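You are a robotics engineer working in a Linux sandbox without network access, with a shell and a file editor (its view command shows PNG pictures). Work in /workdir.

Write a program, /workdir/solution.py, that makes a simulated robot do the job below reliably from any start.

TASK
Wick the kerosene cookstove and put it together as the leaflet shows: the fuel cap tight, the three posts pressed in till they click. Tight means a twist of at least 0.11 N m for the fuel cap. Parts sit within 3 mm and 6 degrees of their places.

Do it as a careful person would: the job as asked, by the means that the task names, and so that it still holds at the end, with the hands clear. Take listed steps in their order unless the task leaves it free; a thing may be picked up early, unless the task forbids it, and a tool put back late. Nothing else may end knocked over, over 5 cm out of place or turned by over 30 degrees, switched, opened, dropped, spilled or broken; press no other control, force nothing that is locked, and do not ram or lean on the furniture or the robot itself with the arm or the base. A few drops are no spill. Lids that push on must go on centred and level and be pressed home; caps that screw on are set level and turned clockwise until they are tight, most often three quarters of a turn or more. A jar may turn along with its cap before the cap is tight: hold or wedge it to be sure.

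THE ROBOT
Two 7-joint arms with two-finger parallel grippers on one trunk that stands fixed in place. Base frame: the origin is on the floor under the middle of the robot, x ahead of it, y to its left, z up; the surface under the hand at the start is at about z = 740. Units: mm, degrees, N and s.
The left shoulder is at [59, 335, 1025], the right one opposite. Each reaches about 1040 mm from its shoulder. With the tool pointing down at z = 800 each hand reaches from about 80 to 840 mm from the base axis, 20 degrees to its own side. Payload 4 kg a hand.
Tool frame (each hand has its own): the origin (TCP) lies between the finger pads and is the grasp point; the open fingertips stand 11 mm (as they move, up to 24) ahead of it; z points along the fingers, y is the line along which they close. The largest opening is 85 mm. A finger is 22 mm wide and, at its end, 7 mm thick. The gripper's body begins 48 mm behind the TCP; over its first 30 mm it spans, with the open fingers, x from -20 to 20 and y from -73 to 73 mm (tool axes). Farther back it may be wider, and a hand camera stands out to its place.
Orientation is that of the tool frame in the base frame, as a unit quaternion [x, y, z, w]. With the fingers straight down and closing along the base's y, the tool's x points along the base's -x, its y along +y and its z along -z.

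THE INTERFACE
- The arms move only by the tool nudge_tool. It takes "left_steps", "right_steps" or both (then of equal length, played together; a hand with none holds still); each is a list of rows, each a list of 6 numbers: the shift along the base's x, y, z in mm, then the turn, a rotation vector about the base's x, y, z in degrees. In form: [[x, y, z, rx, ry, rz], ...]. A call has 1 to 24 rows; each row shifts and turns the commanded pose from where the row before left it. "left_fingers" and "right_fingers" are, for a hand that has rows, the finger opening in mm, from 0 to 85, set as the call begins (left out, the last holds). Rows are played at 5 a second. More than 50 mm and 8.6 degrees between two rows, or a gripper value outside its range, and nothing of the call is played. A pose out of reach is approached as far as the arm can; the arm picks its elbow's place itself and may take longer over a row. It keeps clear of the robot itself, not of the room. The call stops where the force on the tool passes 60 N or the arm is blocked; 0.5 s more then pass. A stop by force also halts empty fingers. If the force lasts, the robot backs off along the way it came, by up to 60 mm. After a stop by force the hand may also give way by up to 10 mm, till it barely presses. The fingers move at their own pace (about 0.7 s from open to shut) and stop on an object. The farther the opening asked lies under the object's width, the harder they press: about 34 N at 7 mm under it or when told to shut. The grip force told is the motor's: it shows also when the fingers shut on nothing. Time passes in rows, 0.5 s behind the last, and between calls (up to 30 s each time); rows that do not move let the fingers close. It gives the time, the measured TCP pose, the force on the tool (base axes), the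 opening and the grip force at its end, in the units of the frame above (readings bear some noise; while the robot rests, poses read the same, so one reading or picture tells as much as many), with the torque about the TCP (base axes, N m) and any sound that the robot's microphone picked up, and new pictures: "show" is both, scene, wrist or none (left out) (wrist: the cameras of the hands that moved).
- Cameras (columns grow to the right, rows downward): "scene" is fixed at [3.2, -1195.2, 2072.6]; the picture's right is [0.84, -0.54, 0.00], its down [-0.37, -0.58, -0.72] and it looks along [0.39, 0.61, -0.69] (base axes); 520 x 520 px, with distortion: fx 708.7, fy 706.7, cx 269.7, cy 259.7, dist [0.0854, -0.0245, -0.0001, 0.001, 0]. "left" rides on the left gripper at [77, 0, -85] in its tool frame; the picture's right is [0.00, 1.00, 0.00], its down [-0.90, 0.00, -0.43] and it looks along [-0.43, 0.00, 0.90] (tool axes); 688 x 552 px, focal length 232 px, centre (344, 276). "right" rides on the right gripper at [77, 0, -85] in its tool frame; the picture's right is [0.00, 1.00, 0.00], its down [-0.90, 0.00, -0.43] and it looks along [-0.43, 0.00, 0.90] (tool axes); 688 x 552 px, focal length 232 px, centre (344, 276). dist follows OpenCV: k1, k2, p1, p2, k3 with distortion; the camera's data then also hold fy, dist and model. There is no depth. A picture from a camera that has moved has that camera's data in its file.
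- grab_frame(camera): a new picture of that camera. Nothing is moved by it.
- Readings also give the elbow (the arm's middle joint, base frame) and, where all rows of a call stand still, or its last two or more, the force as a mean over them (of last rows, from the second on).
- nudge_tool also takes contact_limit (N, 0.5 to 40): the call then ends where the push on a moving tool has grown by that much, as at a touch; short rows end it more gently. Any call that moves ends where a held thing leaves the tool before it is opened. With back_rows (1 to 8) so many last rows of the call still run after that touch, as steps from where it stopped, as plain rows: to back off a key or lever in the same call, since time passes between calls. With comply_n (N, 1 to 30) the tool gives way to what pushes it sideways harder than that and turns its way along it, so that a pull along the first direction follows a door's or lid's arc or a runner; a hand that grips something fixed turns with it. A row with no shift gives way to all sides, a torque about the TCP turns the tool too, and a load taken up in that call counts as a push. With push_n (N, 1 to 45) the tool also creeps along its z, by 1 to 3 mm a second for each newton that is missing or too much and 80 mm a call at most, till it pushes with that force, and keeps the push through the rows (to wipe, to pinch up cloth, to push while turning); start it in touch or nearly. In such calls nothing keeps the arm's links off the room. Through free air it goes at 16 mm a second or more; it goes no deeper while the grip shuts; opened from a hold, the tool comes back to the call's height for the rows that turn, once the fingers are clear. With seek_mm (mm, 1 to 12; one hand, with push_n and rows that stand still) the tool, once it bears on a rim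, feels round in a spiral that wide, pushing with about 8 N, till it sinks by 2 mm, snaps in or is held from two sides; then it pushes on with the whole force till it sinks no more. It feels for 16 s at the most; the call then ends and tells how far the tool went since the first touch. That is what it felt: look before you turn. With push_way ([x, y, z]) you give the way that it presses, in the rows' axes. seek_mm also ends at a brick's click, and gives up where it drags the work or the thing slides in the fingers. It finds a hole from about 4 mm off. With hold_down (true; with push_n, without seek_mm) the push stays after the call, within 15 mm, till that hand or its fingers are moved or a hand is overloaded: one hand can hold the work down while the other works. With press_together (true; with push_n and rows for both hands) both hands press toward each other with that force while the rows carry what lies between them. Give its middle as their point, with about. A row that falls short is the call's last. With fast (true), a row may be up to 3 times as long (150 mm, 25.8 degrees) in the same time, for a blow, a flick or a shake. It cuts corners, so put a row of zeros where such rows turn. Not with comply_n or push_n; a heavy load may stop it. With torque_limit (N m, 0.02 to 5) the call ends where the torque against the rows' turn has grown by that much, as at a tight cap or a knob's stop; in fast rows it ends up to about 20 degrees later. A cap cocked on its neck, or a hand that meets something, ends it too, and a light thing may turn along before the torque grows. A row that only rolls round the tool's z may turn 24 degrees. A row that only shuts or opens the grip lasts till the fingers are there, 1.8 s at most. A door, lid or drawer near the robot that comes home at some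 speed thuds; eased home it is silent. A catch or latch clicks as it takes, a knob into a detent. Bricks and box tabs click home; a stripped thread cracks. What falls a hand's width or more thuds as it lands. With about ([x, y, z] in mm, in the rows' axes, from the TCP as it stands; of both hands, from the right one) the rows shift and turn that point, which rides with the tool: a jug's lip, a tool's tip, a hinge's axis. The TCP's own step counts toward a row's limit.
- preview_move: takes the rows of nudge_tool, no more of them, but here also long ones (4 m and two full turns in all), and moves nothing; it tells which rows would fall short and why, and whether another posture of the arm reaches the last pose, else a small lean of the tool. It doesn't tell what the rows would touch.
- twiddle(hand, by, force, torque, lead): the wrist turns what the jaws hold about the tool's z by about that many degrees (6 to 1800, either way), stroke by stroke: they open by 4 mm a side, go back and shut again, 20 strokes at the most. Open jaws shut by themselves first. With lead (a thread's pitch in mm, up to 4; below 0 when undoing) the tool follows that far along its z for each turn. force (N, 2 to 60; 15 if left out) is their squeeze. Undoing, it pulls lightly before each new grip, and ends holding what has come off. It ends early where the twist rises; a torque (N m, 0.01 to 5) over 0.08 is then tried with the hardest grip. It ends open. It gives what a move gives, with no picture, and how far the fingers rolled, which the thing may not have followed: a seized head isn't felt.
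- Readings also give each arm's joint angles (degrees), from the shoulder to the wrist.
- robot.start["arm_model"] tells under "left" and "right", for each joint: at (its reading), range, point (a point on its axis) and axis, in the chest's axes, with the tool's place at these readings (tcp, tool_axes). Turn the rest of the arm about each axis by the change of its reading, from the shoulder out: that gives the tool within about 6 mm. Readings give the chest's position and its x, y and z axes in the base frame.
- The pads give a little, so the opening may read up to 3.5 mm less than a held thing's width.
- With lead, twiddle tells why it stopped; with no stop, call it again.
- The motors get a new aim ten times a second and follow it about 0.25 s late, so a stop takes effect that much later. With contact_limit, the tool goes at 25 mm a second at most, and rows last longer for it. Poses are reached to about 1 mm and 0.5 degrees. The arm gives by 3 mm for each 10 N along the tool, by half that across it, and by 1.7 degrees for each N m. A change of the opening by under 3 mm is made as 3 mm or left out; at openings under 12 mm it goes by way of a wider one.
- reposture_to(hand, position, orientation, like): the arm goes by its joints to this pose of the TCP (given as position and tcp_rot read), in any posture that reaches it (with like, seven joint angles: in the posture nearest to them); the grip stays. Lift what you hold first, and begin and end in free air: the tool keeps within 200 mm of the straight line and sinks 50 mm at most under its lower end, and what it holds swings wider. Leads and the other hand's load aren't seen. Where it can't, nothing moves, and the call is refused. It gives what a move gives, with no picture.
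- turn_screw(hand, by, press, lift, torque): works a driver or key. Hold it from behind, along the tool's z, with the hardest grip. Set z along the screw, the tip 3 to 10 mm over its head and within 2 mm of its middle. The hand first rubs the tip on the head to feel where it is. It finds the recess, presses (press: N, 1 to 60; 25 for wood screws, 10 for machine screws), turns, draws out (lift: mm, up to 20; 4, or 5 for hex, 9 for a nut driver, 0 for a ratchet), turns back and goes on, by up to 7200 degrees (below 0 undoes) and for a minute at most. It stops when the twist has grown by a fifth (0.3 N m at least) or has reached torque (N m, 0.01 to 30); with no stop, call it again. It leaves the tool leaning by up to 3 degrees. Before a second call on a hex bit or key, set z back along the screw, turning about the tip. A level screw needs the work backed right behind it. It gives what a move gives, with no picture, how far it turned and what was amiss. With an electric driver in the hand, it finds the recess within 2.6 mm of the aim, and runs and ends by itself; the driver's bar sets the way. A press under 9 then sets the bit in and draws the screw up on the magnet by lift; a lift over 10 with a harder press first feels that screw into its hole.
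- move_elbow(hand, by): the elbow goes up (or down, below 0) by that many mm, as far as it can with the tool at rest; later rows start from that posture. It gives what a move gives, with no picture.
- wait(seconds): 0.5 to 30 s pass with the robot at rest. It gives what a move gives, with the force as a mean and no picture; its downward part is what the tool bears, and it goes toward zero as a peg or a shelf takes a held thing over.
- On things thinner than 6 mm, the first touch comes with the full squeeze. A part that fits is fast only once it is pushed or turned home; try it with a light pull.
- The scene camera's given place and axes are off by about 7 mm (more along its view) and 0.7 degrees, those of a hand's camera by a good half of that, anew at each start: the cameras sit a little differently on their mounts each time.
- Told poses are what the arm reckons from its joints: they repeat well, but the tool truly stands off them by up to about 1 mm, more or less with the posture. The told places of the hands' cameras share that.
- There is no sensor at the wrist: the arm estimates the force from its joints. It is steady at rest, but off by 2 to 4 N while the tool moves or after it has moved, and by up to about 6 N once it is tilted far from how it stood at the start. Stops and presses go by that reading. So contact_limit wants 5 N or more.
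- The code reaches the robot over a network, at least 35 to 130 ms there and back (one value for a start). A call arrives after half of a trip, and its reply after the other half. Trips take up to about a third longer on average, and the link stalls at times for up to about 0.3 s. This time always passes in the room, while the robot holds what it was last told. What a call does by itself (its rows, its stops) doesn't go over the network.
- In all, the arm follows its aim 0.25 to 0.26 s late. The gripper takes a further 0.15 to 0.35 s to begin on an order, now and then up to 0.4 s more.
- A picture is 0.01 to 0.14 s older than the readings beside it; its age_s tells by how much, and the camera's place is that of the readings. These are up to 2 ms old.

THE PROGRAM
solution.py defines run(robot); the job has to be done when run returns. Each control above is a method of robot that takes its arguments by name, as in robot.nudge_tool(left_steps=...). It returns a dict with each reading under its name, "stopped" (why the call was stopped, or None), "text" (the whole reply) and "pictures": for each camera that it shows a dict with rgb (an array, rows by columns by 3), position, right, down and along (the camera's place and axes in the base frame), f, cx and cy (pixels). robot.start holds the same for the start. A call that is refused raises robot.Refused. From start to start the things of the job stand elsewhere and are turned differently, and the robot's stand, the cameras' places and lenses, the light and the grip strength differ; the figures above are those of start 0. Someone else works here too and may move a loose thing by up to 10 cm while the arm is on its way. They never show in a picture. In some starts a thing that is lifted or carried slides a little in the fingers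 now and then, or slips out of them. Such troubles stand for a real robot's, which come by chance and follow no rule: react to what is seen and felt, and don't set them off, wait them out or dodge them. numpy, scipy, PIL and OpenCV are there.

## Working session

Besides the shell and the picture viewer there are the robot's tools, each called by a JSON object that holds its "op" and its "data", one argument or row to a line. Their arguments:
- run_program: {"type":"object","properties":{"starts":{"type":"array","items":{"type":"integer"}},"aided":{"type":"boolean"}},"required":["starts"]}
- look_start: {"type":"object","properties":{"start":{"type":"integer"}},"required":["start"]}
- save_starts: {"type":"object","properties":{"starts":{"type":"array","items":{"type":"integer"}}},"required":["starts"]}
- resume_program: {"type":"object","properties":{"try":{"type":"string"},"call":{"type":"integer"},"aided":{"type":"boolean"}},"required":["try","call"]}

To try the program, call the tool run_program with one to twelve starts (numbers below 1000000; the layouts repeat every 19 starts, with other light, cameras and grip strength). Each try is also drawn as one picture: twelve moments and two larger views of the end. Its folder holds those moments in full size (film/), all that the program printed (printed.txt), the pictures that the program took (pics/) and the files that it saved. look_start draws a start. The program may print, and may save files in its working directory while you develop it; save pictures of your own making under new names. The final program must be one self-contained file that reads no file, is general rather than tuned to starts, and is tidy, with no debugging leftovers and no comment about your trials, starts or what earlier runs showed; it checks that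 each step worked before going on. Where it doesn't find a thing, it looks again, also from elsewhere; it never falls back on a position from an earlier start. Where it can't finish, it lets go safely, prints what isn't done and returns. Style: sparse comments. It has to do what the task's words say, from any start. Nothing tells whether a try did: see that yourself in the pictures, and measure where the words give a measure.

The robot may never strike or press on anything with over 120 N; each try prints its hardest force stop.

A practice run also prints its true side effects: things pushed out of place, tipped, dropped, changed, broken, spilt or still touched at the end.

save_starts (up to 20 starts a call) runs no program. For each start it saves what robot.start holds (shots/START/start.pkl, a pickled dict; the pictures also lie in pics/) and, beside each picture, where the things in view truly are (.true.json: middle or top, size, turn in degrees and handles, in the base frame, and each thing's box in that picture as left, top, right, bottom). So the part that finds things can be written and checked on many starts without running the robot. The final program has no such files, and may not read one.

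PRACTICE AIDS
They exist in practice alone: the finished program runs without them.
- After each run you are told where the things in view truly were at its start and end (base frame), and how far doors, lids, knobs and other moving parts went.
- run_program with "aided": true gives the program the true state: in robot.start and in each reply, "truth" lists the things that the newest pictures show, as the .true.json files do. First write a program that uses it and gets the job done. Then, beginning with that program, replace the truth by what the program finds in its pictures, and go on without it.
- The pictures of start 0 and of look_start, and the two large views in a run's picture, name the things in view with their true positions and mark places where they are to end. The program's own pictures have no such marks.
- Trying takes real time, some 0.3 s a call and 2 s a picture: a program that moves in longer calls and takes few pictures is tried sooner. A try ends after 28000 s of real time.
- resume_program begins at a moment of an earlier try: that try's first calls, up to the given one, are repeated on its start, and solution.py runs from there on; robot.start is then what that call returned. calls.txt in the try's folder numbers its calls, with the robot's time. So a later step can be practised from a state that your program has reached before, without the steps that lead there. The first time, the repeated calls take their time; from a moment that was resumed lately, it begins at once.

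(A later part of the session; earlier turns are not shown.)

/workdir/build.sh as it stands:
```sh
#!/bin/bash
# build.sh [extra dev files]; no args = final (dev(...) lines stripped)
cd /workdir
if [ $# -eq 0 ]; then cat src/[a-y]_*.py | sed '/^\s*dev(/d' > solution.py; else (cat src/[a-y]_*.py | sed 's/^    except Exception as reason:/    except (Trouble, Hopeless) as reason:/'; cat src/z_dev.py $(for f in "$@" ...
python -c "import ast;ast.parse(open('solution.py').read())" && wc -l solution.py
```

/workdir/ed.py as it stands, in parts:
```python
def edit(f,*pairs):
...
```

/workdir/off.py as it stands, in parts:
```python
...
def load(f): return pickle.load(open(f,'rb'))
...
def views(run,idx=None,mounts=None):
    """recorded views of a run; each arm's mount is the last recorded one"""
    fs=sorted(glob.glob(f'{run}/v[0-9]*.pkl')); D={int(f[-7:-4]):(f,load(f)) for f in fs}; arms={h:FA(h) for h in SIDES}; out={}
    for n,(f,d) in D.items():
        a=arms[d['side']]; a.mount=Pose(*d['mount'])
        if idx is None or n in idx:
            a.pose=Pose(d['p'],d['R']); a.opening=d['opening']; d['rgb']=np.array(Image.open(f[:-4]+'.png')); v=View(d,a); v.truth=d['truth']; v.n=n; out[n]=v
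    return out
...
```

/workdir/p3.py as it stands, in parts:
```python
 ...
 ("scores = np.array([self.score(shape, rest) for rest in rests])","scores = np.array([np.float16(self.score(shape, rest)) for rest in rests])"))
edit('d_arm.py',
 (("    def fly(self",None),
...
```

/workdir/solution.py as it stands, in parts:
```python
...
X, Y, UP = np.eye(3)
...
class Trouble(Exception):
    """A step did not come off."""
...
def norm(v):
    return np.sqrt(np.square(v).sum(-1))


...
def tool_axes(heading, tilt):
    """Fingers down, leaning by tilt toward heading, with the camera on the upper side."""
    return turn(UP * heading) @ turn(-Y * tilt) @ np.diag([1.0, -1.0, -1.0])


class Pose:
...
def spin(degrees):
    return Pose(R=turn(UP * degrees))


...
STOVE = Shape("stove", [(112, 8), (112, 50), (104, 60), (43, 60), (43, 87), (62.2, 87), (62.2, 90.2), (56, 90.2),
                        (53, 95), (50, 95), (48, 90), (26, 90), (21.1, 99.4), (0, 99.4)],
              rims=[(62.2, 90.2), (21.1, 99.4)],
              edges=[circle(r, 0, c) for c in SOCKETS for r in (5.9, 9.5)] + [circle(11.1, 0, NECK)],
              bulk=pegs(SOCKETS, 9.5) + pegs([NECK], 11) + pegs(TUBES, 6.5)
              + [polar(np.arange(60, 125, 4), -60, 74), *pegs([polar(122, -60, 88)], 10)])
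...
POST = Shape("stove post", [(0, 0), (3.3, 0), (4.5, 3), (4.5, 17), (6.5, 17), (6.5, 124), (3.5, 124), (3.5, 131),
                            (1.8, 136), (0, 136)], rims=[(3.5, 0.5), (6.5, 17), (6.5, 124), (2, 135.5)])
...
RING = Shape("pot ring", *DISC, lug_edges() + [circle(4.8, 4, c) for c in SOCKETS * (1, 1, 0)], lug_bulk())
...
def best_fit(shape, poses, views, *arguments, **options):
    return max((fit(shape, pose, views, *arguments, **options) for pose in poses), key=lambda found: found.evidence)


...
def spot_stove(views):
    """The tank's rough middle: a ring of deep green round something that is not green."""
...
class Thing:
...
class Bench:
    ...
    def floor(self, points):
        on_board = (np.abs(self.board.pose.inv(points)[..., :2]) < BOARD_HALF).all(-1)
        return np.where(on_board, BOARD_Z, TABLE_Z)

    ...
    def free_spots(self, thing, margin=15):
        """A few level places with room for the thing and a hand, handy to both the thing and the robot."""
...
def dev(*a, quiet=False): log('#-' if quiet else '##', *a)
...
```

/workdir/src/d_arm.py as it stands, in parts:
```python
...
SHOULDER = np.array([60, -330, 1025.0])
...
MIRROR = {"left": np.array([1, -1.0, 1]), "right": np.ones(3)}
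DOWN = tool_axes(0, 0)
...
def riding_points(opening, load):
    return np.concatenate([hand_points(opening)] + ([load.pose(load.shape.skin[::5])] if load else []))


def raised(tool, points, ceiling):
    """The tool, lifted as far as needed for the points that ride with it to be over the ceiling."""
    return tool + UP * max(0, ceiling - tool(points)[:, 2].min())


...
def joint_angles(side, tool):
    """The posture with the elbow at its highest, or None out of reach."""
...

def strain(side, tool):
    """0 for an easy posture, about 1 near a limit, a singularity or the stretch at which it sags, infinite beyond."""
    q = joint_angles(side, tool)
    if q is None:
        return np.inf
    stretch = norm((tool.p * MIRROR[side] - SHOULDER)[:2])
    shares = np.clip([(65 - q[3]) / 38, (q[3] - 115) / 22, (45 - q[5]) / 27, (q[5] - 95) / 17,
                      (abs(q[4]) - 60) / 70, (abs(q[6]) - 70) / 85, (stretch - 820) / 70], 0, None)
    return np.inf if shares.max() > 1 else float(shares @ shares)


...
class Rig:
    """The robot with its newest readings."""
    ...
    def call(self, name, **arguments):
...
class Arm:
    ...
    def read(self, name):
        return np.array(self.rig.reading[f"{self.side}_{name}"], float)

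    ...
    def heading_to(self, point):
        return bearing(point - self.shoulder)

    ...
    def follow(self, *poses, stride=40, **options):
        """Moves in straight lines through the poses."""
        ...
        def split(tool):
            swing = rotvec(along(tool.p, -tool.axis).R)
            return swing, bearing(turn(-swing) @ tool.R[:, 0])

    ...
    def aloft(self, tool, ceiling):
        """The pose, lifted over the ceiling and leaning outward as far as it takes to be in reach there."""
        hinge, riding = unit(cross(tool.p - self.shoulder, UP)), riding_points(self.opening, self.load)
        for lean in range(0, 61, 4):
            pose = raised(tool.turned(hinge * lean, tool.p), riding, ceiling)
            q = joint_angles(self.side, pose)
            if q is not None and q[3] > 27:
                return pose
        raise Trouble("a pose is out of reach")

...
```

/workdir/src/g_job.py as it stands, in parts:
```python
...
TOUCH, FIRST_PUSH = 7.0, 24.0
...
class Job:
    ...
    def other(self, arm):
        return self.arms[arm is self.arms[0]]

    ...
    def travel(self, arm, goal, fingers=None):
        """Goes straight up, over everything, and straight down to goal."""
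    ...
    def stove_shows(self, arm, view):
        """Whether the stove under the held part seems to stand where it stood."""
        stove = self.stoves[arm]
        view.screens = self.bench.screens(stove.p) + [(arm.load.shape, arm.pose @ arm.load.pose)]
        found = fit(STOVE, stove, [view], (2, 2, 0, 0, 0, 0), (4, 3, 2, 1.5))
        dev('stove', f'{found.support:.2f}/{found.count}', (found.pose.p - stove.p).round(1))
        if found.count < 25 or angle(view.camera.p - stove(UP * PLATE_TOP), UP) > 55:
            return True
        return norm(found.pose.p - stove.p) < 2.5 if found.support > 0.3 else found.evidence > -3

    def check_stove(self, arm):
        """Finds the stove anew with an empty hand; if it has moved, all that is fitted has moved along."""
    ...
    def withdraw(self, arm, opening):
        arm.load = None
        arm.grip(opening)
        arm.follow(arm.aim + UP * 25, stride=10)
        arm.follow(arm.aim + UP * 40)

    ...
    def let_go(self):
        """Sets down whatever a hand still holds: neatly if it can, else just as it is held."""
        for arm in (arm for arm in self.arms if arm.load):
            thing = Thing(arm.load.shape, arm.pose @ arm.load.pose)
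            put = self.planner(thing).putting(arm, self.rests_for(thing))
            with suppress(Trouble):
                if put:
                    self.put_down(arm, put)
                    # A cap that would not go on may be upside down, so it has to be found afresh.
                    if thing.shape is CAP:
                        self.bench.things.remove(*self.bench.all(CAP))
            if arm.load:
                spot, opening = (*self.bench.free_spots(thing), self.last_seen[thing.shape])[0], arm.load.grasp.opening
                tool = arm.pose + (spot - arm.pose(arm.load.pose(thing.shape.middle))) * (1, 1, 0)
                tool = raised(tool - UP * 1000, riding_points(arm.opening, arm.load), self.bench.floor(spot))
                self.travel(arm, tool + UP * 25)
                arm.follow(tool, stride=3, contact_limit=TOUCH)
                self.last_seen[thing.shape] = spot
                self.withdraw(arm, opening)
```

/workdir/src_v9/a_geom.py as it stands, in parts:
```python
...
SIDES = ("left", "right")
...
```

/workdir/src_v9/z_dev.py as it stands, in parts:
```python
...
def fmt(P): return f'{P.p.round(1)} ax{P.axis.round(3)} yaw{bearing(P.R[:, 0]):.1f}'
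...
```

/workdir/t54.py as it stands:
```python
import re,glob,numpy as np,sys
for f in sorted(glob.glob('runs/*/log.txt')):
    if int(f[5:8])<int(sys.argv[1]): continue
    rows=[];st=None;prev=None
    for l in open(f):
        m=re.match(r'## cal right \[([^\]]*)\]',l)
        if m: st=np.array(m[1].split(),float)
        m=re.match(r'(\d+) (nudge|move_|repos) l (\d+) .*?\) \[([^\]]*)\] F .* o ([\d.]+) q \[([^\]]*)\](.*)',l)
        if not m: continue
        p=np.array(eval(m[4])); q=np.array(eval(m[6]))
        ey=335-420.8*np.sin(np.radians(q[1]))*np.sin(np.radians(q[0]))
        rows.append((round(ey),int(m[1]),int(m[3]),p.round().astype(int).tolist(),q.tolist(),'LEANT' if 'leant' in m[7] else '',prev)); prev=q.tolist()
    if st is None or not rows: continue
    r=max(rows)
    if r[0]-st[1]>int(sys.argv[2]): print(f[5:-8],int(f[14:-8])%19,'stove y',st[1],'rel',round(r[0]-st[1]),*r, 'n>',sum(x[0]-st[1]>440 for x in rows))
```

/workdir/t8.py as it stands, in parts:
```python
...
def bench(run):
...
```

```bash
cd /workdir; python - <<'E'
from ed import edit
edit('d_arm.py',
('''def strain(side, tool):
    """0 for an easy posture, about 1 near a limit, a singularity or the stretch at which it sags, infinite beyond."""
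''','''def stretch(side, tool):
    """Over 0 where the arm reaches far out, over 1 where it may sag under its own weight."""
    return (norm((tool.p * MIRROR[side] - SHOULDER)[:2]) - 820) / 70


def strain(side, tool):
    """0 for an easy posture, about 1 near a limit or a singularity, infinite beyond."""
'''),
('''    stretch = norm((tool.p * MIRROR[side] - SHOULDER)[:2])
''',''),
("(stretch - 820) / 70], 0, None)","stretch(side, tool)], 0, None)"),
("            if q is not None and q[3] > 27:\n","            if q is not None and q[3] > 27 and stretch(self.side, pose) < 1.2:\n"))
edit('g_job.py',
('''        stove = self.stoves[arm]
        self.travel(arm, Pose(stove.p + (-70, 0, 280), tool_axes(arm.heading_to(stove.p), 25)), 85)
        view = arm.view()
        rough = Pose(spot_stove([view])[0], stove.R)
        view.screens = [(thing.shape, rough @ stove.inv @ thing.pose) for thing in self.bench.things if thing.fitted]
        found = best_fit(STOVE, [rough @ spin(a) for a in range(-45, 46, 15)], [view], (9, 9, 0, 0, 0, 9))
''','''        stove, views = self.stoves[arm], []
        for behind in (130, 230):
            self.travel(arm, Pose(stove.p + (-behind, 0, 270), tool_axes(arm.heading_to(stove.p), 30)), 85)
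            views.append(arm.view())
        rough = Pose(spot_stove(views)[0], stove.R)
        for view in views:
            view.screens = [(part.shape, rough @ stove.inv @ part.pose) for part in self.bench.things if part.fitted]
        tries = [stove] + [rough @ spin(a) for a in range(-45, 46, 15)]
        found = best_fit(STOVE, tries, views, (9, 9, 0, 0, 0, 9))
'''),
('''                spot, opening = (*self.bench.free_spots(thing), self.last_seen[thing.shape])[0], arm.load.grasp.opening
                tool = arm.pose + (spot - arm.pose(arm.load.pose(thing.shape.middle))) * (1, 1, 0)
                tool = raised(tool - UP * 1000, riding_points(arm.opening, arm.load), self.bench.floor(spot))
                self.travel(arm, tool + UP * 25)
                arm.follow(tool, stride=3, contact_limit=TOUCH)
                self.last_seen[thing.shape] = spot
                self.withdraw(arm, opening)
''','''                self.set_aside(arm)

    def set_aside(self, arm):
        """Lowers the load as it is held, onto a free spot or else to where it was taken from."""
        shape, pose, grasp = arm.load
        thing, riding = Thing(shape, arm.pose @ pose), riding_points(arm.opening, arm.load)
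        places = [(raised(arm.pose + (spot - thing.middle) - UP * 200, riding, self.bench.floor(spot)), spot)
                  for spot in (*self.bench.free_spots(thing), self.last_seen[shape])]
        tool, self.last_seen[shape] = min(places, key=lambda place: strain(arm.side, place[0]) == np.inf)
        self.travel(arm, tool + UP * 25)
        arm.follow(tool, stride=3, contact_limit=TOUCH)
        self.withdraw(arm, grasp.opening)
'''))
E
sed -i 's/def strain(side, tool):/def strain(side, tool):/' src/d_arm.py
cat > x_alarm.py <<'E'


_shows = Job.stove_shows; _TODO = [POST, POST, POST, RING, 'moved']
def _alarm(self, arm, view):
    if arm.load.shape in _TODO:
        _TODO.remove(arm.load.shape); dev('ALARM')
        if arm.load.shape is RING:
            self.check_stove(self.other(arm)); dev('PUT DOWN'); raise Trouble('test')
        return False
    return _shows(self, arm, view)
Job.stove_shows = _alarm
STEPS = STEPS[9:]
E
./build.sh && cp solution.py solution_v10a.py && ./build.sh x_alarm.py
```

```text
1858 solution.py
1928 solution.py
```

{"op": "run_program", "data": {
  "starts": [228,14],
  "aided": true
}}

```text
start 228: the program ran to its end; ended at 538 s after 296 calls; force stops 0; side effects: none; picture: runs/049_start228/film.png
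truly, at the start (base frame, mm): cotton wick middle [595.0, 105.0, 781.0], turned -90.0 degrees; cotton wick middle [595.0, 153.0, 781.0], turned -90.0 degrees; cotton wick middle [595.0, 201.0, 781.0], turned -90.0 degrees; cotton wick middle [595.0, 249.0, 781.0], turned -90.0 degrees; cotton wick middle [547.0, 105.0, 781.0], turned -90.0 degrees; cotton wick middle [547.0, 153.0, 781.0], turned -90.0 degrees; cotton wick middle [547.0, 201.0, 781.0], turned -90.0 degrees; cotton wick middle [547.0, 249.0, 781.0], turned -90.0 degrees; narrow flame sleeve middle [497.0, -213.0, 782.0], turned -106.0 degrees; flame spreader middle [659.0, -239.0, 764.0], turned -8.0 degrees; wide flame sleeve middle [760.0, -450.0, 793.0], turned 65.0 degrees; burner casing middle [778.0, -255.0, 799.0], turned -90.0 degrees; pot ring middle [715.0, 209.0, 764.0], turned -89.0 degrees; fuel cap middle [591.0, -420.0, 761.0], turned -116.0 degrees; stove post middle [565.0, -220.0, 820.0], turned -90.0 degrees; stove post middle [565.0, -280.0, 820.0], turned -90.0 degrees
truly, at the end (base frame, mm): cotton wick middle [595.0, 105.0, 781.0], turned -90.0 degrees; cotton wick middle [595.0, 153.0, 781.0], turned -90.0 degrees; cotton wick middle [595.0, 201.0, 781.0], turned -90.0 degrees; cotton wick middle [595.0, 249.0, 781.0], turned -90.0 degrees; cotton wick middle [547.0, 105.0, 781.0], turned -90.0 degrees; cotton wick middle [547.0, 153.0, 781.0], turned -90.0 degrees; cotton wick middle [547.0, 201.0, 781.0], turned -90.0 degrees; cotton wick middle [547.0, 249.0, 781.0], turned -90.0 degrees; narrow flame sleeve middle [675.0, -59.0, 877.0], turned -127.0 degrees; flame spreader middle [675.0, -59.0, 917.0], turned 83.0 degrees; wide flame sleeve middle [675.0, -60.0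, 883.0], turned 94.0 degrees; burner casing middle [675.0, -61.0, 889.0], turned -51.0 degrees; pot ring middle [675.0, -59.0, 949.0], turned -90.0 degrees; fuel cap middle [591.0, -420.0, 761.0], turned -116.0 degrees; stove post middle [758.0, -60.0, 881.0], turned -133.0 degrees; stove post middle [633.0, 12.0, 881.0], turned -55.0 degrees
the pot ring is not where it was; trying again
test; trying again

start 14: the program ran to its end; ended at 698 s after 382 calls; force stops 0; side effects: none; picture: runs/049_start14/film.png
truly, at the start (base frame, mm): cotton wick middle [595.0, 55.0, 781.0], turned -90.0 degrees; cotton wick middle [595.0, 103.0, 781.0], turned -90.0 degrees; cotton wick middle [595.0, 151.0, 781.0], turned -90.0 degrees; cotton wick middle [595.0, 199.0, 781.0], turned -90.0 degrees; cotton wick middle [547.0, 55.0, 781.0], turned -90.0 degrees; cotton wick middle [547.0, 103.0, 781.0], turned -90.0 degrees; cotton wick middle [547.0, 151.0, 781.0], turned -90.0 degrees; cotton wick middle [547.0, 199.0, 781.0], turned -90.0 degrees; narrow flame sleeve middle [691.0, -507.0, 787.0], turned -176.0 degrees; flame spreader middle [580.0, -484.0, 764.0], turned -109.0 degrees; wide flame sleeve middle [805.0, -521.0, 789.0], turned 21.0 degrees; burner casing middle [778.0, -305.0, 799.0], turned -90.0 degrees; pot ring middle [769.0, 234.0, 764.0], turned 9.0 degrees; fuel cap middle [733.0, -411.0, 761.0], turned 100.0 degrees; stove post middle [565.0, -270.0, 820.0], turned -90.0 degrees; stove post middle [565.0, -330.0, 820.0], turned -90.0 degrees
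truly, at the end (base frame, mm): cotton wick middle [595.0, 55.0, 781.0], turned -90.0 degrees; cotton wick middle [595.0, 103.0, 781.0], turned -90.0 degrees; cotton wick middle [595.0, 151.0, 781.0], turned -90.0 degrees; cotton wick middle [595.0, 199.0, 781.0], turned -90.0 degrees; cotton wick middle [547.0, 55.0, 781.0], turned -90.0 degrees; cotton wick middle [547.0, 103.0, 781.0], turned -90.0 degrees; cotton wick middle [547.0, 151.0, 781.0], turned -90.0 degrees; cotton wick middle [547.0, 199.0, 781.0], turned -90.0 degrees; flame spreader middle [675.0, -109.0, 917.0], turned -139.0 degrees; wide flame sleeve middle [675.0, -110.0, 883.0], turned 97.0 degrees; burner casing middle [674.0, -109.0, 889.0], turned -41.0 degrees; pot ring middle [675.0, -110.0, 949.0], turned -90.0 degrees; fuel cap middle [733.0, -411.0, 761.0], turned 100.0 degrees; stove post middle [634.0, -182.0, 881.0], turned -138.0 degrees; stove post middle [758.0, -110.0, 881.0], turned -17.0 degrees; stove post middle [634.0, -38.0, 881.0], turned -156.0 degrees
the narrow flame sleeve slipped out of the hand; trying again
the narrow flame sleeve slipped out of the hand; trying again
the stove post slipped out of the hand; trying again
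the stove post slipped out of the hand; trying again
test; trying again
```

```bash
cd /workdir; for s in 228 14; do echo == $s; grep -E "ALARM|stove anew|leant|blocked|PUT DOWN|plan pot|lower pot|seated" runs/049_start$s/log.txt | cut -c1-200; done; python t54.py 49 400; ./build.sh; awk 'length>120' solution.py; python -m pyflakes solution.py 2>&1 | head
```

```text
== 228
## seated 0.76/74 [-1.   0.4 -1.9] 1.0 err[ 0.3 -1.   0. ] tilt 0.0/0
## seated 0.51/60 [-0.   0.6 -1. ] 0.1 err[ 0.1 -0.6  0.5] tilt 0.0/0
## seated 0.68/120 [0.  0.6 0.5] 1.3 err[0.1 0.4 0. ] tilt 0.0/0
## seated 0.58/69 [ 0.1 -0.3 -0.6] 0.2 err[0.1 1.4 0.1] tilt 0.0/0
## ALARM
## stove anew 0.53/231 [-0.2  0.1  0. ]
## ALARM
## stove anew 0.52/231 [-0.1  0.2  0. ]
## ALARM
## stove anew 0.49/197 [-0.4  0.4  0. ]
## plan pot ring ('left', 1.4, 34) [714.8 209.5 752. ] ax[0. 0. 1.] yaw0.4
## plan pot ring ('left', 1.3, 12) [726.8 154.4 752. ] ax[0. 0. 1.] yaw2.8
## ALARM
## stove anew 0.49/158 [-0.6 -0.1  0. ]
## PUT DOWN
## plan pot ring ('left', 1.5, 24) [726.6 155.9 752. ] ax[0. 0. 1.] yaw-0.0
## lower pot ring [0. 0. 0.] [-0.2  0.2 -0.3]
## seated 0.59/90 [-0.5  0.2 -0.1] 1.0 err[ 0.3 -1.  -1. ] tilt 0.0/0
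== 14
## seated 0.63/100 [-0.1 -0.6 -0.2] 1.1 err[-0.5 -0.3  0. ] tilt 0.0/0
## seated 0.58/57 [ 0.5  0.3 -0.3] 0.2 err[-0.5 -1.3  0.5] tilt 0.0/0
## seated 0.64/74 [ 0.4 -0.2  0.9] 0.4 err[-0.5 -0.3  0. ] tilt 0.0/0
## seated 0.68/94 [-0.  -0.1  0.8] 0.5 err[ 0.5 -1.3  0.1] tilt 0.0/0
## ALARM
## ALARM
## stove anew 0.65/232 [ 0.2 -0.7  0. ]
## ALARM
## stove anew 0.67/232 [ 0.2 -0.8  0. ]
## plan pot ring ('left', 1.4, 34) [767.8 232.2 752. ] ax[0. 0. 1.] yaw98.8
## ALARM
## stove anew 0.55/160 [ 0.2 -0.3  0. ]
## PUT DOWN
## plan pot ring ('left', 1.6, 24) [763.  231.4 752. ] ax[0. 0. 1.] yaw60.3
## lower pot ring [0. 0. 0.] [ 0.2 -0.3  0.8]
## seated 0.65/212 [ 0.4 -0.   0.2] 0.1 err[-1.2  0.6 -1. ] tilt 0.0/0
049_start14 14 stove y -110.3 rel 438 328 339 2 [470, 290, 1100] [13, 4, 8, 92, 0, 70, -6]  [13, 4, 7, 92, 1, 71, -6] n> 0
049_start228 0 stove y -59.6 rel 401 341 279 5 [737, 136, 834] [-1, 56, -20, 63, -2, 46, 53]  [0, 48, -20, 50, -2, 66, 49] n> 0
1858 solution.py
python3.13: No module named pyflakes
```

{"op": "run_program", "data": {
  "starts": [231,232,233,234,235,236]
}}

```text
start 231: the program ran to its end; ended at 1348 s after 699 calls; force stops 0; side effects: none; picture: runs/050_start231/film.png
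truly, at the start (base frame, mm): cotton wick middle [545.0, 55.0, 781.0], turned -90.0 degrees; cotton wick middle [545.0, 103.0, 781.0], turned -90.0 degrees; cotton wick middle [545.0, 151.0, 781.0], turned -90.0 degrees; cotton wick middle [545.0, 199.0, 781.0], turned -90.0 degrees; cotton wick middle [497.0, 55.0, 781.0], turned -90.0 degrees; cotton wick middle [497.0, 103.0, 781.0], turned -90.0 degrees; cotton wick middle [497.0, 151.0, 781.0], turned -90.0 degrees; cotton wick middle [497.0, 199.0, 781.0], turned -90.0 degrees; narrow flame sleeve middle [482.0, -464.0, 787.0], turned 114.0 degrees; flame spreader middle [571.0, -401.0, 764.0], turned -180.0 degrees; wide flame sleeve middle [774.0, -443.0, 793.0], turned -101.0 degrees; burner casing middle [728.0, -305.0, 799.0], turned -90.0 degrees; pot ring middle [685.0, 150.0, 764.0], turned -90.0 degrees; fuel cap middle [545.0, -556.0, 749.0], turned 100.0 degrees; stove post middle [515.0, -270.0, 820.0], turned -90.0 degrees; stove post middle [515.0, -330.0, 820.0], turned -90.0 degrees
truly, at the end (base frame, mm): cotton wick middle [650.0, -135.0, 841.0], turned -105.0 degrees; narrow flame sleeve middle [625.0, -110.0, 877.0], turned 100.0 degrees; flame spreader middle [625.0, -110.0, 917.0], turned -25.0 degrees; wide flame sleeve middle [624.0, -110.0, 883.0], turned -72.0 degrees; burner casing middle [625.0, -109.0, 889.0], turned -89.0 degrees; pot ring middle [625.0, -110.0, 949.0], turned 150.0 degrees; fuel cap middle [535.0, -110.0, 834.0], turned 66.0 degrees; stove post middle [708.0, -110.0, 881.0], turned -40.0 degrees; stove post middle [584.0, -182.0, 881.0], turned 150.0 degrees; stove post middle [583.0, -38.0, 881.0], turned -47.0 degrees
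the stove post slipped out of the hand; trying again
the fingers missed the stove post; trying again
the fingers missed the stove post; trying again
the right arm did not get where it should; trying again
the stove post slipped out of the hand; trying again
the stove post slipped out of the hand; trying again
the right arm did not get where it should; trying again
the right arm did not get where it should; trying again
the right arm did not get where it should; trying again
the right arm did not get where it should; trying again
the right arm did not get where it should; trying again
the right arm did not get where it should; trying again
the pot ring slipped out of the hand; trying again

start 232: the program ran to its end; ended at 699 s after 459 calls; force stops 0; side effects: none; picture: runs/050_start232/film.png
truly, at the start (base frame, mm): cotton wick middle [545.0, 155.0, 781.0], turned -90.0 degrees; cotton wick middle [545.0, 203.0, 781.0], turned -90.0 degrees; cotton wick middle [545.0, 251.0, 781.0], turned -90.0 degrees; cotton wick middle [545.0, 299.0, 781.0], turned -90.0 degrees; cotton wick middle [497.0, 155.0, 781.0], turned -90.0 degrees; cotton wick middle [497.0, 203.0, 781.0], turned -90.0 degrees; cotton wick middle [497.0, 251.0, 781.0], turned -90.0 degrees; cotton wick middle [497.0, 299.0, 781.0], turned -90.0 degrees; narrow flame sleeve middle [615.0, -190.0, 787.0], turned -90.0 degrees; flame spreader middle [458.0, -111.0, 760.0], turned 85.0 degrees; wide flame sleeve middle [801.0, -404.0, 788.0], turned 55.0 degrees; burner casing middle [728.0, -205.0, 799.0], turned -90.0 degrees; pot ring middle [670.0, 310.0, 764.0], turned -176.0 degrees; fuel cap middle [641.0, -354.0, 761.0], turned -26.0 degrees; stove post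 middle [515.0, -170.0, 820.0], turned -90.0 degrees; stove post middle [515.0, -230.0, 820.0], turned -90.0 degrees
truly, at the end (base frame, mm): cotton wick middle [600.0, -35.0, 841.0], turned -30.0 degrees; cotton wick middle [589.0, -10.0, 841.0], turned 138.0 degrees; cotton wick middle [600.0, 16.0, 841.0], turned -121.0 degrees; flame spreader middle [625.0, -9.0, 917.0], turned -20.0 degrees; wide flame sleeve middle [625.0, -9.0, 883.0], turned 134.0 degrees; burner casing middle [625.0, -10.0, 889.0], turned -15.0 degrees; pot ring middle [625.0, -9.0, 949.0], turned 150.0 degrees; fuel cap middle [535.0, -10.0, 834.0], turned 154.0 degrees; stove post middle [708.0, -10.0, 881.0], turned -158.0 degrees; stove post middle [583.0, 62.0, 881.0], turned -57.0 degrees; stove post middle [583.0, -82.0, 881.0], turned -130.0 degrees

start 233: the program ran to its end; ended at 775 s after 480 calls; force stops 0; side effects: none; picture: runs/050_start233/film.png
truly, at the start (base frame, mm): cotton wick middle [595.0, 255.0, 781.0], turned -90.0 degrees; cotton wick middle [595.0, 303.0, 781.0], turned -90.0 degrees; cotton wick middle [595.0, 351.0, 781.0], turned -90.0 degrees; cotton wick middle [595.0, 399.0, 781.0], turned -90.0 degrees; cotton wick middle [547.0, 255.0, 781.0], turned -90.0 degrees; cotton wick middle [547.0, 303.0, 781.0], turned -90.0 degrees; cotton wick middle [547.0, 351.0, 781.0], turned -90.0 degrees; cotton wick middle [547.0, 399.0, 781.0], turned -90.0 degrees; narrow flame sleeve middle [461.0, -85.0, 767.0], turned -86.0 degrees; flame spreader middle [570.0, -319.0, 761.0], turned 137.0 degrees; wide flame sleeve middle [803.0, -283.0, 793.0], turned 159.0 degrees; burner casing middle [778.0, -105.0, 799.0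], turned -90.0 degrees; pot ring middle [722.0, 361.0, 764.0], turned 89.0 degrees; fuel cap middle [683.0, -156.0, 761.0], turned 132.0 degrees; stove post middle [565.0, -70.0, 820.0], turned -90.0 degrees; stove post middle [565.0, -130.0, 820.0], turned -90.0 degrees
truly, at the end (base frame, mm): flame spreader middle [675.0, 90.0, 917.0], turned -92.0 degrees; wide flame sleeve middle [675.0, 90.0, 883.0], turned -142.0 degrees; burner casing middle [675.0, 90.0, 889.0], turned -86.0 degrees; pot ring middle [675.0, 90.0, 949.0], turned 30.0 degrees; fuel cap middle [585.0, 90.0, 834.0], turned -92.0 degrees; stove post middle [758.0, 90.0, 881.0], turned -15.0 degrees; stove post middle [633.0, 162.0, 881.0], turned -49.0 degrees; stove post middle [633.0, 18.0, 881.0], turned -30.0 degrees
the flame spreader slipped out of the hand; trying again

start 234: the program ran to its end; ended at 776 s after 457 calls; force stops 0; side effects: none; picture: runs/050_start234/film.png
truly, at the start (base frame, mm): cotton wick middle [545.0, 155.0, 781.0], turned -90.0 degrees; cotton wick middle [545.0, 203.0, 781.0], turned -90.0 degrees; cotton wick middle [545.0, 251.0, 781.0], turned -90.0 degrees; cotton wick middle [545.0, 299.0, 781.0], turned -90.0 degrees; cotton wick middle [497.0, 155.0, 781.0], turned -90.0 degrees; cotton wick middle [497.0, 203.0, 781.0], turned -90.0 degrees; cotton wick middle [497.0, 251.0, 781.0], turned -90.0 degrees; cotton wick middle [497.0, 299.0, 781.0], turned -90.0 degrees; narrow flame sleeve middle [625.0, -258.0, 787.0], turned 0.0 degrees; flame spreader middle [557.0, -346.0, 764.0], turned 2.0 degrees; wide flame sleeve middle [766.0, -411.0, 789.0], turned 79.0 degrees; burner casing middle [728.0,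 -205.0, 799.0], turned -90.0 degrees; pot ring middle [685.0, 250.0, 764.0], turned -90.0 degrees; fuel cap middle [514.0, -457.0, 749.0], turned -7.0 degrees; stove post middle [515.0, -170.0, 820.0], turned -90.0 degrees; stove post middle [515.0, -230.0, 820.0], turned -90.0 degrees
truly, at the end (base frame, mm): narrow flame sleeve middle [625.0, -10.0, 877.0], turned -60.0 degrees; flame spreader middle [625.0, -10.0, 917.0], turned -43.0 degrees; wide flame sleeve middle [624.0, -10.0, 883.0], turned 153.0 degrees; burner casing middle [626.0, -10.0, 889.0], turned -1.0 degrees; pot ring middle [625.0, -10.0, 949.0], turned -90.0 degrees; fuel cap middle [535.0, -9.0, 834.0], turned -135.0 degrees; stove post middle [708.0, -10.0, 881.0], turned -150.0 degrees; stove post middle [584.0, 62.0, 881.0], turned -59.0 degrees; stove post middle [583.0, -81.0, 881.0], turned -133.0 degrees

start 235: the program ran to its end; ended at 683 s after 441 calls; force stops 0; side effects: none; picture: runs/050_start235/film.png
truly, at the start (base frame, mm): cotton wick middle [545.0, 155.0, 781.0], turned -90.0 degrees; cotton wick middle [545.0, 203.0, 781.0], turned -90.0 degrees; cotton wick middle [545.0, 251.0, 781.0], turned -90.0 degrees; cotton wick middle [545.0, 299.0, 781.0], turned -90.0 degrees; cotton wick middle [497.0, 155.0, 781.0], turned -90.0 degrees; cotton wick middle [497.0, 203.0, 781.0], turned -90.0 degrees; cotton wick middle [497.0, 251.0, 781.0], turned -90.0 degrees; cotton wick middle [497.0, 299.0, 781.0], turned -90.0 degrees; narrow flame sleeve middle [612.0, -374.0, 787.0], turned -3.0 degrees; flame spreader middle [488.0, -367.0, 764.0], turned -42.0 degrees; wide flame sleeve middle [772.0, -357.0, 793.0], turned -115.0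 degrees; burner casing middle [728.0, -205.0, 799.0], turned -90.0 degrees; pot ring middle [730.0, 318.0, 764.0], turned 87.0 degrees; fuel cap middle [459.0, -193.0, 756.0], turned -178.0 degrees; stove post middle [515.0, -170.0, 820.0], turned -90.0 degrees; stove post middle [515.0, -230.0, 820.0], turned -90.0 degrees
truly, at the end (base frame, mm): flame spreader middle [625.0, -9.0, 917.0], turned -42.0 degrees; wide flame sleeve middle [625.0, -9.0, 883.0], turned -71.0 degrees; burner casing middle [625.0, -11.0, 889.0], turned -60.0 degrees; pot ring middle [626.0, -10.0, 949.0], turned 30.0 degrees; fuel cap middle [535.0, -10.0, 834.0], turned -178.0 degrees; stove post middle [708.0, -10.0, 881.0], turned -150.0 degrees; stove post middle [583.0, 62.0, 881.0], turned -59.0 degrees; stove post middle [583.0, -82.0, 881.0], turned -133.0 degrees

start 236: the program ran to its end; ended at 708 s after 446 calls; force stops 0; side effects: none; picture: runs/050_start236/film.png
truly, at the start (base frame, mm): cotton wick middle [595.0, 255.0, 781.0], turned -90.0 degrees; cotton wick middle [595.0, 303.0, 781.0], turned -90.0 degrees; cotton wick middle [595.0, 351.0, 781.0], turned -90.0 degrees; cotton wick middle [595.0, 399.0, 781.0], turned -90.0 degrees; cotton wick middle [547.0, 255.0, 781.0], turned -90.0 degrees; cotton wick middle [547.0, 303.0, 781.0], turned -90.0 degrees; cotton wick middle [547.0, 351.0, 781.0], turned -90.0 degrees; cotton wick middle [547.0, 399.0, 781.0], turned -90.0 degrees; narrow flame sleeve middle [499.0, 177.0, 782.0], turned 23.0 degrees; flame spreader middle [543.0, -286.0, 764.0], turned -42.0 degrees; wide flame sleeve middle [799.0, -268.0, 793.0], turned 149.0 degrees; burner casing middle [778.0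, -105.0, 799.0], turned -90.0 degrees; pot ring middle [735.0, 350.0, 764.0], turned -90.0 degrees; fuel cap middle [633.0, -211.0, 761.0], turned -25.0 degrees; stove post middle [565.0, -70.0, 820.0], turned -90.0 degrees; stove post middle [565.0, -130.0, 820.0], turned -90.0 degrees
truly, at the end (base frame, mm): narrow flame sleeve middle [675.0, 90.0, 877.0], turned -99.0 degrees; flame spreader middle [676.0, 90.0, 917.0], turned -71.0 degrees; wide flame sleeve middle [674.0, 91.0, 883.0], turned 160.0 degrees; burner casing middle [675.0, 90.0, 889.0], turned -53.0 degrees; pot ring middle [675.0, 89.0, 949.0], turned 150.0 degrees; fuel cap middle [585.0, 90.0, 834.0], turned 81.0 degrees; stove post middle [758.0, 90.0, 881.0], turned -15.0 degrees; stove post middle [633.0, 162.0, 881.0], turned -48.0 degrees; stove post middle [633.0, 18.0, 881.0], turned -30.0 degrees
```

```bash
cd /workdir; cp solution.py solution_v10.py; cmp solution.py runs/050_start231/solution.py && echo same; cat runs/050_start231/printed.txt; awk '$1>=370' runs/050_start231/calls.txt | grep -v nudge_tool | awk '{printf "%s:%s:%s ", $1,$2,substr($4,1,4)}'; ls runs/050_start231/pics | wc -l; ls runs/050_start231/pics | tail -60 | tr '\n' ' '
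```

```text
same
the stove post slipped out of the hand; trying again
the fingers missed the stove post; trying again
the fingers missed the stove post; trying again
the right arm did not get where it should; trying again
the stove post slipped out of the hand; trying again
the stove post slipped out of the hand; trying again
the right arm did not get where it should; trying again
the right arm did not get where it should; trying again
the right arm did not get where it should; trying again
the right arm did not get where it should; trying again
the right arm did not get where it should; trying again
the right arm did not get where it should; trying again
the pot ring slipped out of the hand; trying again
379:640.0:grab 386:654.9:grab 389:657.8:grab 396:669.0:grab 410:686.8:grab 417:697.0:grab 419:698.5:grab 421:700.0:grab 423:701.4:grab 426:734.8:grab 436:748.2:grab 438:749.7:grab 440:751.3:grab 442:753.4:grab 445:788.2:grab 456:803.4:grab 458:804.8:grab 460:806.3:grab 462:808.0:grab 465:841.8:grab 474:856.4:grab 485:872.4:grab 511:917.8:grab 513:918.8:grab 515:921.0:grab 517:922.7:grab 520:957.1:grab 531:971.4:grab 533:973.0:grab 535:975.2:grab 537:977.4:grab 540:1011.5:grab 547:1026.9:move 631:1188.1:grab 633:1189.5:grab 635:1190.9:grab 637:1192.3:grab 640:1227.7:grab 647:1240.0:grab 664:1265.5:grab 674:1279.2:grab 676:1280.7:grab 678:1282.1:grab 680:1284.2:grab 683:1319.4:grab 691:1333.7:grab 697:1343.6:grab 216
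508_right.json 508_right.png 510_right.json 510_right.png 512_right.json 512_right.png 516_right.json 516_right.png 525_right.json 525_right.png 536_right.json 536_right.png 563_right.json 563_right.png 565_right.json 565_right.png 567_right.json 567_right.png 569_right.json 569_right.png 573_right.json 573_right.png 584_right.json 584_right.png 586_right.json 586_right.png 588_right.json 588_right.png 590_right.json 590_right.png 594_right.json 594_right.png 688_right.json 688_right.png 690_right.json 690_right.png 692_right.json 692_right.png 694_right.json 694_right.png 697_right.json 697_right.png 704_right.json 704_right.png 722_left.json 722_left.png 732_left.json 732_left.png 734_left.json 734_left.png 736_left.json 736_left.png 738_left.json 738_left.png 742_left.json 742_left.png 750_left.json 750_left.png 756_left.json 756_left.png 
```

View /workdir/runs/050_start231/film.png

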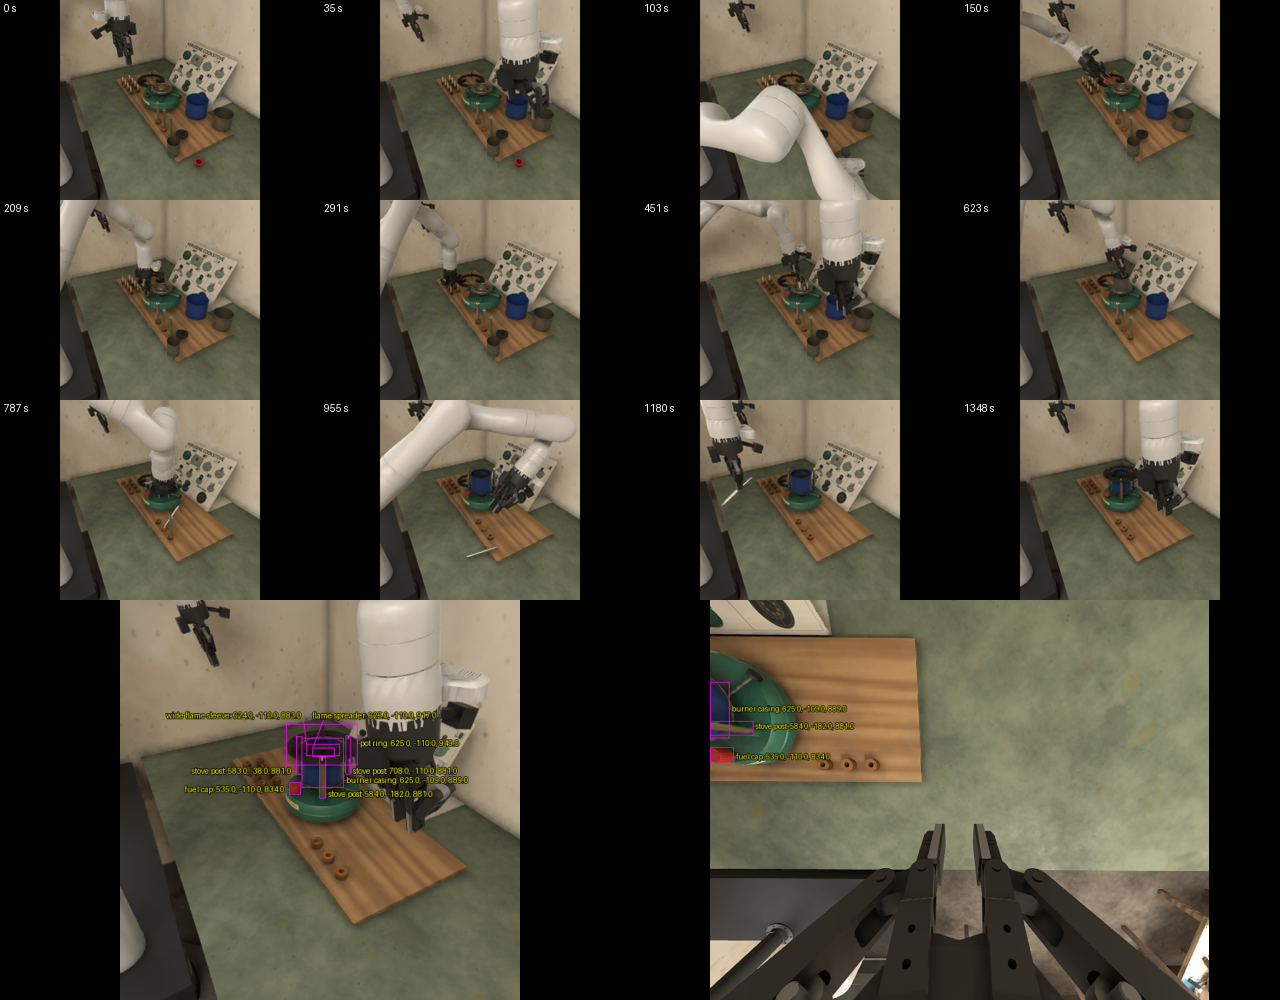

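```bash
cd /workdir; awk '$1>=540 && $1<=631 {printf "%s:%s%s ", $1,$2,($4=="nudge_tool"?"":substr($4,1,4))}' runs/050_start231/calls.txt; echo; awk '$1>=470 && $1<=511 {printf "%s:%s%s ", $1,$2,($4=="nudge_tool"?"":substr($4,1,4))}' runs/050_start231/calls.txt
cat > x_stuck.py <<'E'


def run(robot):
    s = robot.start
    print(s['text'][:1500])
    for side in SIDES:
        robot.start.setdefault('pictures', {})
        robot.start['pictures'] = {**(robot.start['pictures'] or {}), **robot.grab_frame(camera=side)['pictures']}
    rig = Rig(robot); arm = rig.arms['right']
    print(fmt(arm.pose), arm.read('joint angles'), joint_angles('right', arm.pose))
E
./build.sh x_stuck.py
```

```text
540:1011.5grab 541:1013.3 542:1016.3 543:1017.1 544:1018.6 545:1020.7 546:1024.8 547:1026.9move 548:1027.7 549:1031.7 550:1032.5 551:1036.6 552:1037.4 553:1038.5 554:1040.0 555:1040.9 556:1045.4 557:1046.2 558:1050.6 559:1051.5 560:1052.5 561:1053.5 562:1054.4 563:1058.6 564:1059.5 565:1063.9 566:1064.8 567:1066.0 568:1067.0 569:1067.9 570:1072.1 571:1073.0 572:1077.4 573:1078.3 574:1079.5 575:1080.6 576:1081.4 577:1085.7 578:1086.5 579:1091.0 580:1091.8 581:1093.3 582:1094.3 583:1095.3 584:1099.5 585:1100.4 586:1105.0 587:1105.8 588:1107.3 589:1108.3 590:1109.2 591:1113.4 592:1114.2 593:1118.7 594:1119.5 595:1120.8 596:1121.8 597:1122.6 598:1127.0 599:1127.8 600:1132.2 601:1133.1 602:1134.1 603:1135.2 604:1136.0 605:1140.2 606:1141.1 607:1145.5 608:1146.3 609:1147.4 610:1148.4 611:1149.3 612:1153.5 613:1154.4 614:1158.8 615:1159.6 616:1160.7 617:1161.9 618:1162.7 619:1167.0 620:1167.8 621:1172.3 622:1173.1 623:1174.2 624:1175.2 625:1176.1 626:1180.3 627:1181.1 628:1184.1 629:1187.1 630:1188.0 631:1188.1grab 
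470:848.6 471:851.4 472:854.8 473:856.2 474:856.4grab 475:858.8 476:862.0 477:862.9 478:863.7 479:864.6 480:865.8 481:867.0 482:868.2 483:870.8 484:872.2 485:872.4grab 486:873.3 487:876.4 488:877.8 489:879.8 490:882.3 491:883.1 492:885.7 493:886.6 494:890.0 495:890.8 496:892.6 497:896.1 498:897.0 499:899.0 500:899.8 501:902.8 502:903.6 503:905.4 504:908.4 505:910.0 506:912.4 507:913.3 508:915.0 509:916.6 510:917.7 511:917.8grab 1926 solution.py
```

{"op": "resume_program", "data": {
  "try": "050_start231",
  "call": 546
}}

```text
start 231: the program ran to its end; ended at 1025 s after 2 calls; force stops 0; side effects: ks post1 is still touched; picture: runs/051_start231/film.png
truly, at the start (base frame, mm): cotton wick middle [545.0, 55.0, 781.0], turned -90.0 degrees; cotton wick middle [545.0, 103.0, 781.0], turned -90.0 degrees; cotton wick middle [545.0, 151.0, 781.0], turned -90.0 degrees; cotton wick middle [545.0, 199.0, 781.0], turned -90.0 degrees; cotton wick middle [497.0, 55.0, 781.0], turned -90.0 degrees; cotton wick middle [497.0, 103.0, 781.0], turned -90.0 degrees; cotton wick middle [497.0, 151.0, 781.0], turned -90.0 degrees; cotton wick middle [497.0, 199.0, 781.0], turned -90.0 degrees; narrow flame sleeve middle [482.0, -464.0, 787.0], turned 114.0 degrees; flame spreader middle [571.0, -401.0, 764.0], turned -180.0 degrees; wide flame sleeve middle [774.0, -443.0, 793.0], turned -101.0 degrees; burner casing middle [728.0, -305.0, 799.0], turned -90.0 degrees; pot ring middle [685.0, 150.0, 764.0], turned -90.0 degrees; fuel cap middle [545.0, -556.0, 749.0], turned 100.0 degrees; stove post middle [515.0, -270.0, 820.0], turned -90.0 degrees; stove post middle [515.0, -330.0, 820.0], turned -90.0 degrees
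truly, at the end (base frame, mm): cotton wick middle [661.0, -110.0, 841.0], turned 180.0 degrees; narrow flame sleeve middle [625.0, -110.0, 877.0], turned 100.0 degrees; flame spreader middle [625.0, -110.0, 917.0], turned -25.0 degrees; wide flame sleeve middle [624.0, -110.0, 883.0], turned -72.0 degrees; burner casing middle [625.0, -109.0, 889.0], turned -89.0 degrees; pot ring middle [685.0, 150.0, 764.0], turned -90.0 degrees; fuel cap middle [535.0, -110.0, 834.0], turned 66.0 degrees; stove post middle [708.0, -110.0, 881.0], turned -40.0 degrees; stove post middle [582.0, -182.0, 1002.0], turned 107.0 degrees; stove post middle [583.0, -38.0, 881.0], turned -47.0 degrees; kerosene stove tank middle [625.0, -110.0, 801.0], turned -90.0 degrees; wick parts board middle [630.0, -110.0, 757.0], turned -90.0 degrees; kerosene stove leaflet middle [894.0, -110.0, 873.0], turned -90.0 degrees
time: 1024.8
left_position: [470.1, 290.2, 1100.4]
left_tcp_rot: [0.994, -0.002, 0.105, 0.002]
left_ft_force: [-0.7, -0.5, 1.3]
left_ft_torque: [-0.13, 0.07, -0.26]
left_opening: 16.3
left_finger_force: 0.1
left_joint angles: [2.6, 5.0, -3.9, 92.5, 1.6, 70.5, -6.6]
left_elbow: [96.0, 334.2, 1444.2]
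right_position: [581.5, -203.1, 1026.6]
right_tcp_rot: [0.62, 0.617, 0.342, -0.342]
right_ft_force: [2.9, -1.5, -1.5]
right_ft_torque: [0.1, 0.04, 0.17]
right_opening: 14.1
right_finger_force: 40.6
right_joint angles: [-34.8, 45.1, -37.2, 80.2, -34.3, 71.2, 109.1]
right_elbow: [298.1, -504.1, 1325.0]
right joints allow a turn about the tool's z of: [300.0, -130.0]
chest position: [-0.0, 0.1, 1024.8]
chest axes: [[1.0, 0.0, 0.0], [0.0, 1.0, 0.0], [0.0, 0.0, 1.0]]
[ 581.5 -203.1 1026.6] ax[ 0.002  0.847 -0.532] yaw89.6 [-34.8  45.1 -37.2  80.2 -34.3  71.2 109.1] [-14.54522189  39.39267629   0.          81.01812328 -55.43303837
  84.98531479 122.87794429]
```

```bash
cd /workdir; cat >> x_stuck.py <<'E'
    def show(tag, r): print(tag, fmt(arm.pose), arm.read('joint angles'), [l for l in r['text'].split('\n') if not l.startswith(('left', 'right_', 'chest', 'time', 'right joints'))])
    show('elbow', rig.call('move_elbow', hand='right', by=300))
    for row in ([0] * 6, [0, 0, 10, 0, 0, 0], [0, 0, -10, 0, 0, 0], [0] * 6):
        show(str(row), rig.call('nudge_tool', right_steps=[row]))
E
./build.sh x_stuck.py
```

```text
1930 solution.py
```

{"op": "resume_program", "data": {
  "try": "050_start231",
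  "call": 546
}}

```text
start 231: the program ran to its end; ended at 1031 s after 7 calls; force stops 0; side effects: ks post1 is still touched; picture: runs/052_start231/film.png
truly, at the start (base frame, mm): cotton wick middle [545.0, 55.0, 781.0], turned -90.0 degrees; cotton wick middle [545.0, 103.0, 781.0], turned -90.0 degrees; cotton wick middle [545.0, 151.0, 781.0], turned -90.0 degrees; cotton wick middle [545.0, 199.0, 781.0], turned -90.0 degrees; cotton wick middle [497.0, 55.0, 781.0], turned -90.0 degrees; cotton wick middle [497.0, 103.0, 781.0], turned -90.0 degrees; cotton wick middle [497.0, 151.0, 781.0], turned -90.0 degrees; cotton wick middle [497.0, 199.0, 781.0], turned -90.0 degrees; narrow flame sleeve middle [482.0, -464.0, 787.0], turned 114.0 degrees; flame spreader middle [571.0, -401.0, 764.0], turned -180.0 degrees; wide flame sleeve middle [774.0, -443.0, 793.0], turned -101.0 degrees; burner casing middle [728.0, -305.0, 799.0], turned -90.0 degrees; pot ring middle [685.0, 150.0, 764.0], turned -90.0 degrees; fuel cap middle [545.0, -556.0, 749.0], turned 100.0 degrees; stove post middle [515.0, -270.0, 820.0], turned -90.0 degrees; stove post middle [515.0, -330.0, 820.0], turned -90.0 degrees
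truly, at the end (base frame, mm): cotton wick middle [661.0, -110.0, 841.0], turned 180.0 degrees; narrow flame sleeve middle [625.0, -110.0, 877.0], turned 100.0 degrees; flame spreader middle [625.0, -110.0, 917.0], turned -25.0 degrees; wide flame sleeve middle [624.0, -110.0, 883.0], turned -72.0 degrees; burner casing middle [625.0, -109.0, 889.0], turned -89.0 degrees; pot ring middle [685.0, 150.0, 764.0], turned -90.0 degrees; fuel cap middle [535.0, -110.0, 834.0], turned 66.0 degrees; stove post middle [708.0, -110.0, 881.0], turned -40.0 degrees; stove post middle [581.0, -182.0, 1002.0], turned 107.0 degrees; stove post middle [583.0, -38.0, 881.0], turned -47.0 degrees; kerosene stove tank middle [625.0, -110.0, 801.0], turned -90.0 degrees; wick parts board middle [630.0, -110.0, 757.0], turned -90.0 degrees; kerosene stove leaflet middle [894.0, -110.0, 873.0], turned -90.0 degrees
time: 1024.8
left_position: [470.1, 290.2, 1100.4]
left_tcp_rot: [0.994, -0.002, 0.105, 0.002]
left_ft_force: [-0.7, -0.5, 1.3]
left_ft_torque: [-0.13, 0.07, -0.26]
left_opening: 16.3
left_finger_force: 0.1
left_joint angles: [2.6, 5.0, -3.9, 92.5, 1.6, 70.5, -6.6]
left_elbow: [96.0, 334.2, 1444.2]
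right_position: [581.5, -203.1, 1026.6]
right_tcp_rot: [0.62, 0.617, 0.342, -0.342]
right_ft_force: [2.9, -1.5, -1.5]
right_ft_torque: [0.1, 0.04, 0.17]
right_opening: 14.1
right_finger_force: 40.6
right_joint angles: [-34.8, 45.1, -37.2, 80.2, -34.3, 71.2, 109.1]
right_elbow: [298.1, -504.1, 1325.0]
right joints allow a turn about the tool's z of: [300.0, -130.0]
chest position: [-0.0, 0.1, 1024.8]
chest axes: [[1.0, 0.0, 0.0], [0.0, 1.0, 0.0], [0.0, 0.0, 1.0]]
[ 581.5 -203.1 1026.6] ax[ 0.002  0.847 -0.532] yaw89.6 [-34.8  45.1 -37.2  80.2 -34.3  71.2 109.1] [-14.54522189  39.39267629   0.          81.01812328 -55.43303837
  84.98531479 122.87794429]
elbow [ 581.6 -203.3 1026. ] ax[-0.001  0.848 -0.53 ] yaw90.1 [-15.2  39.6  -0.8  80.9 -55.   84.9 123.1] ['right hand out of reach, approached as far as the arm can: row 1']
[0, 0, 0, 0, 0, 0] [ 581.7 -203.3 1025.9] ax[-0.001  0.848 -0.53 ] yaw90.1 [-15.2  39.6  -0.9  80.9 -55.   84.9 123.1] []
[0, 0, 10, 0, 0, 0] [ 581.6 -202.9 1036.8] ax[-0.001  0.848 -0.53 ] yaw90.1 [-15.2  38.8  -1.   80.1 -54.8  85.7 121.7] []
[0, 0, -10, 0, 0, 0] [ 581.1 -203.  1026.4] ax[-0.001  0.849 -0.529] yaw90.3 [-15.4  39.6  -1.1  80.9 -54.9  84.9 123. ] []
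[0, 0, 0, 0, 0, 0] [ 581.  -203.3 1026.4] ax[-0.001  0.848 -0.53 ] yaw90.1 [-15.4  39.5  -1.1  80.9 -54.9  84.9 123. ] []
```

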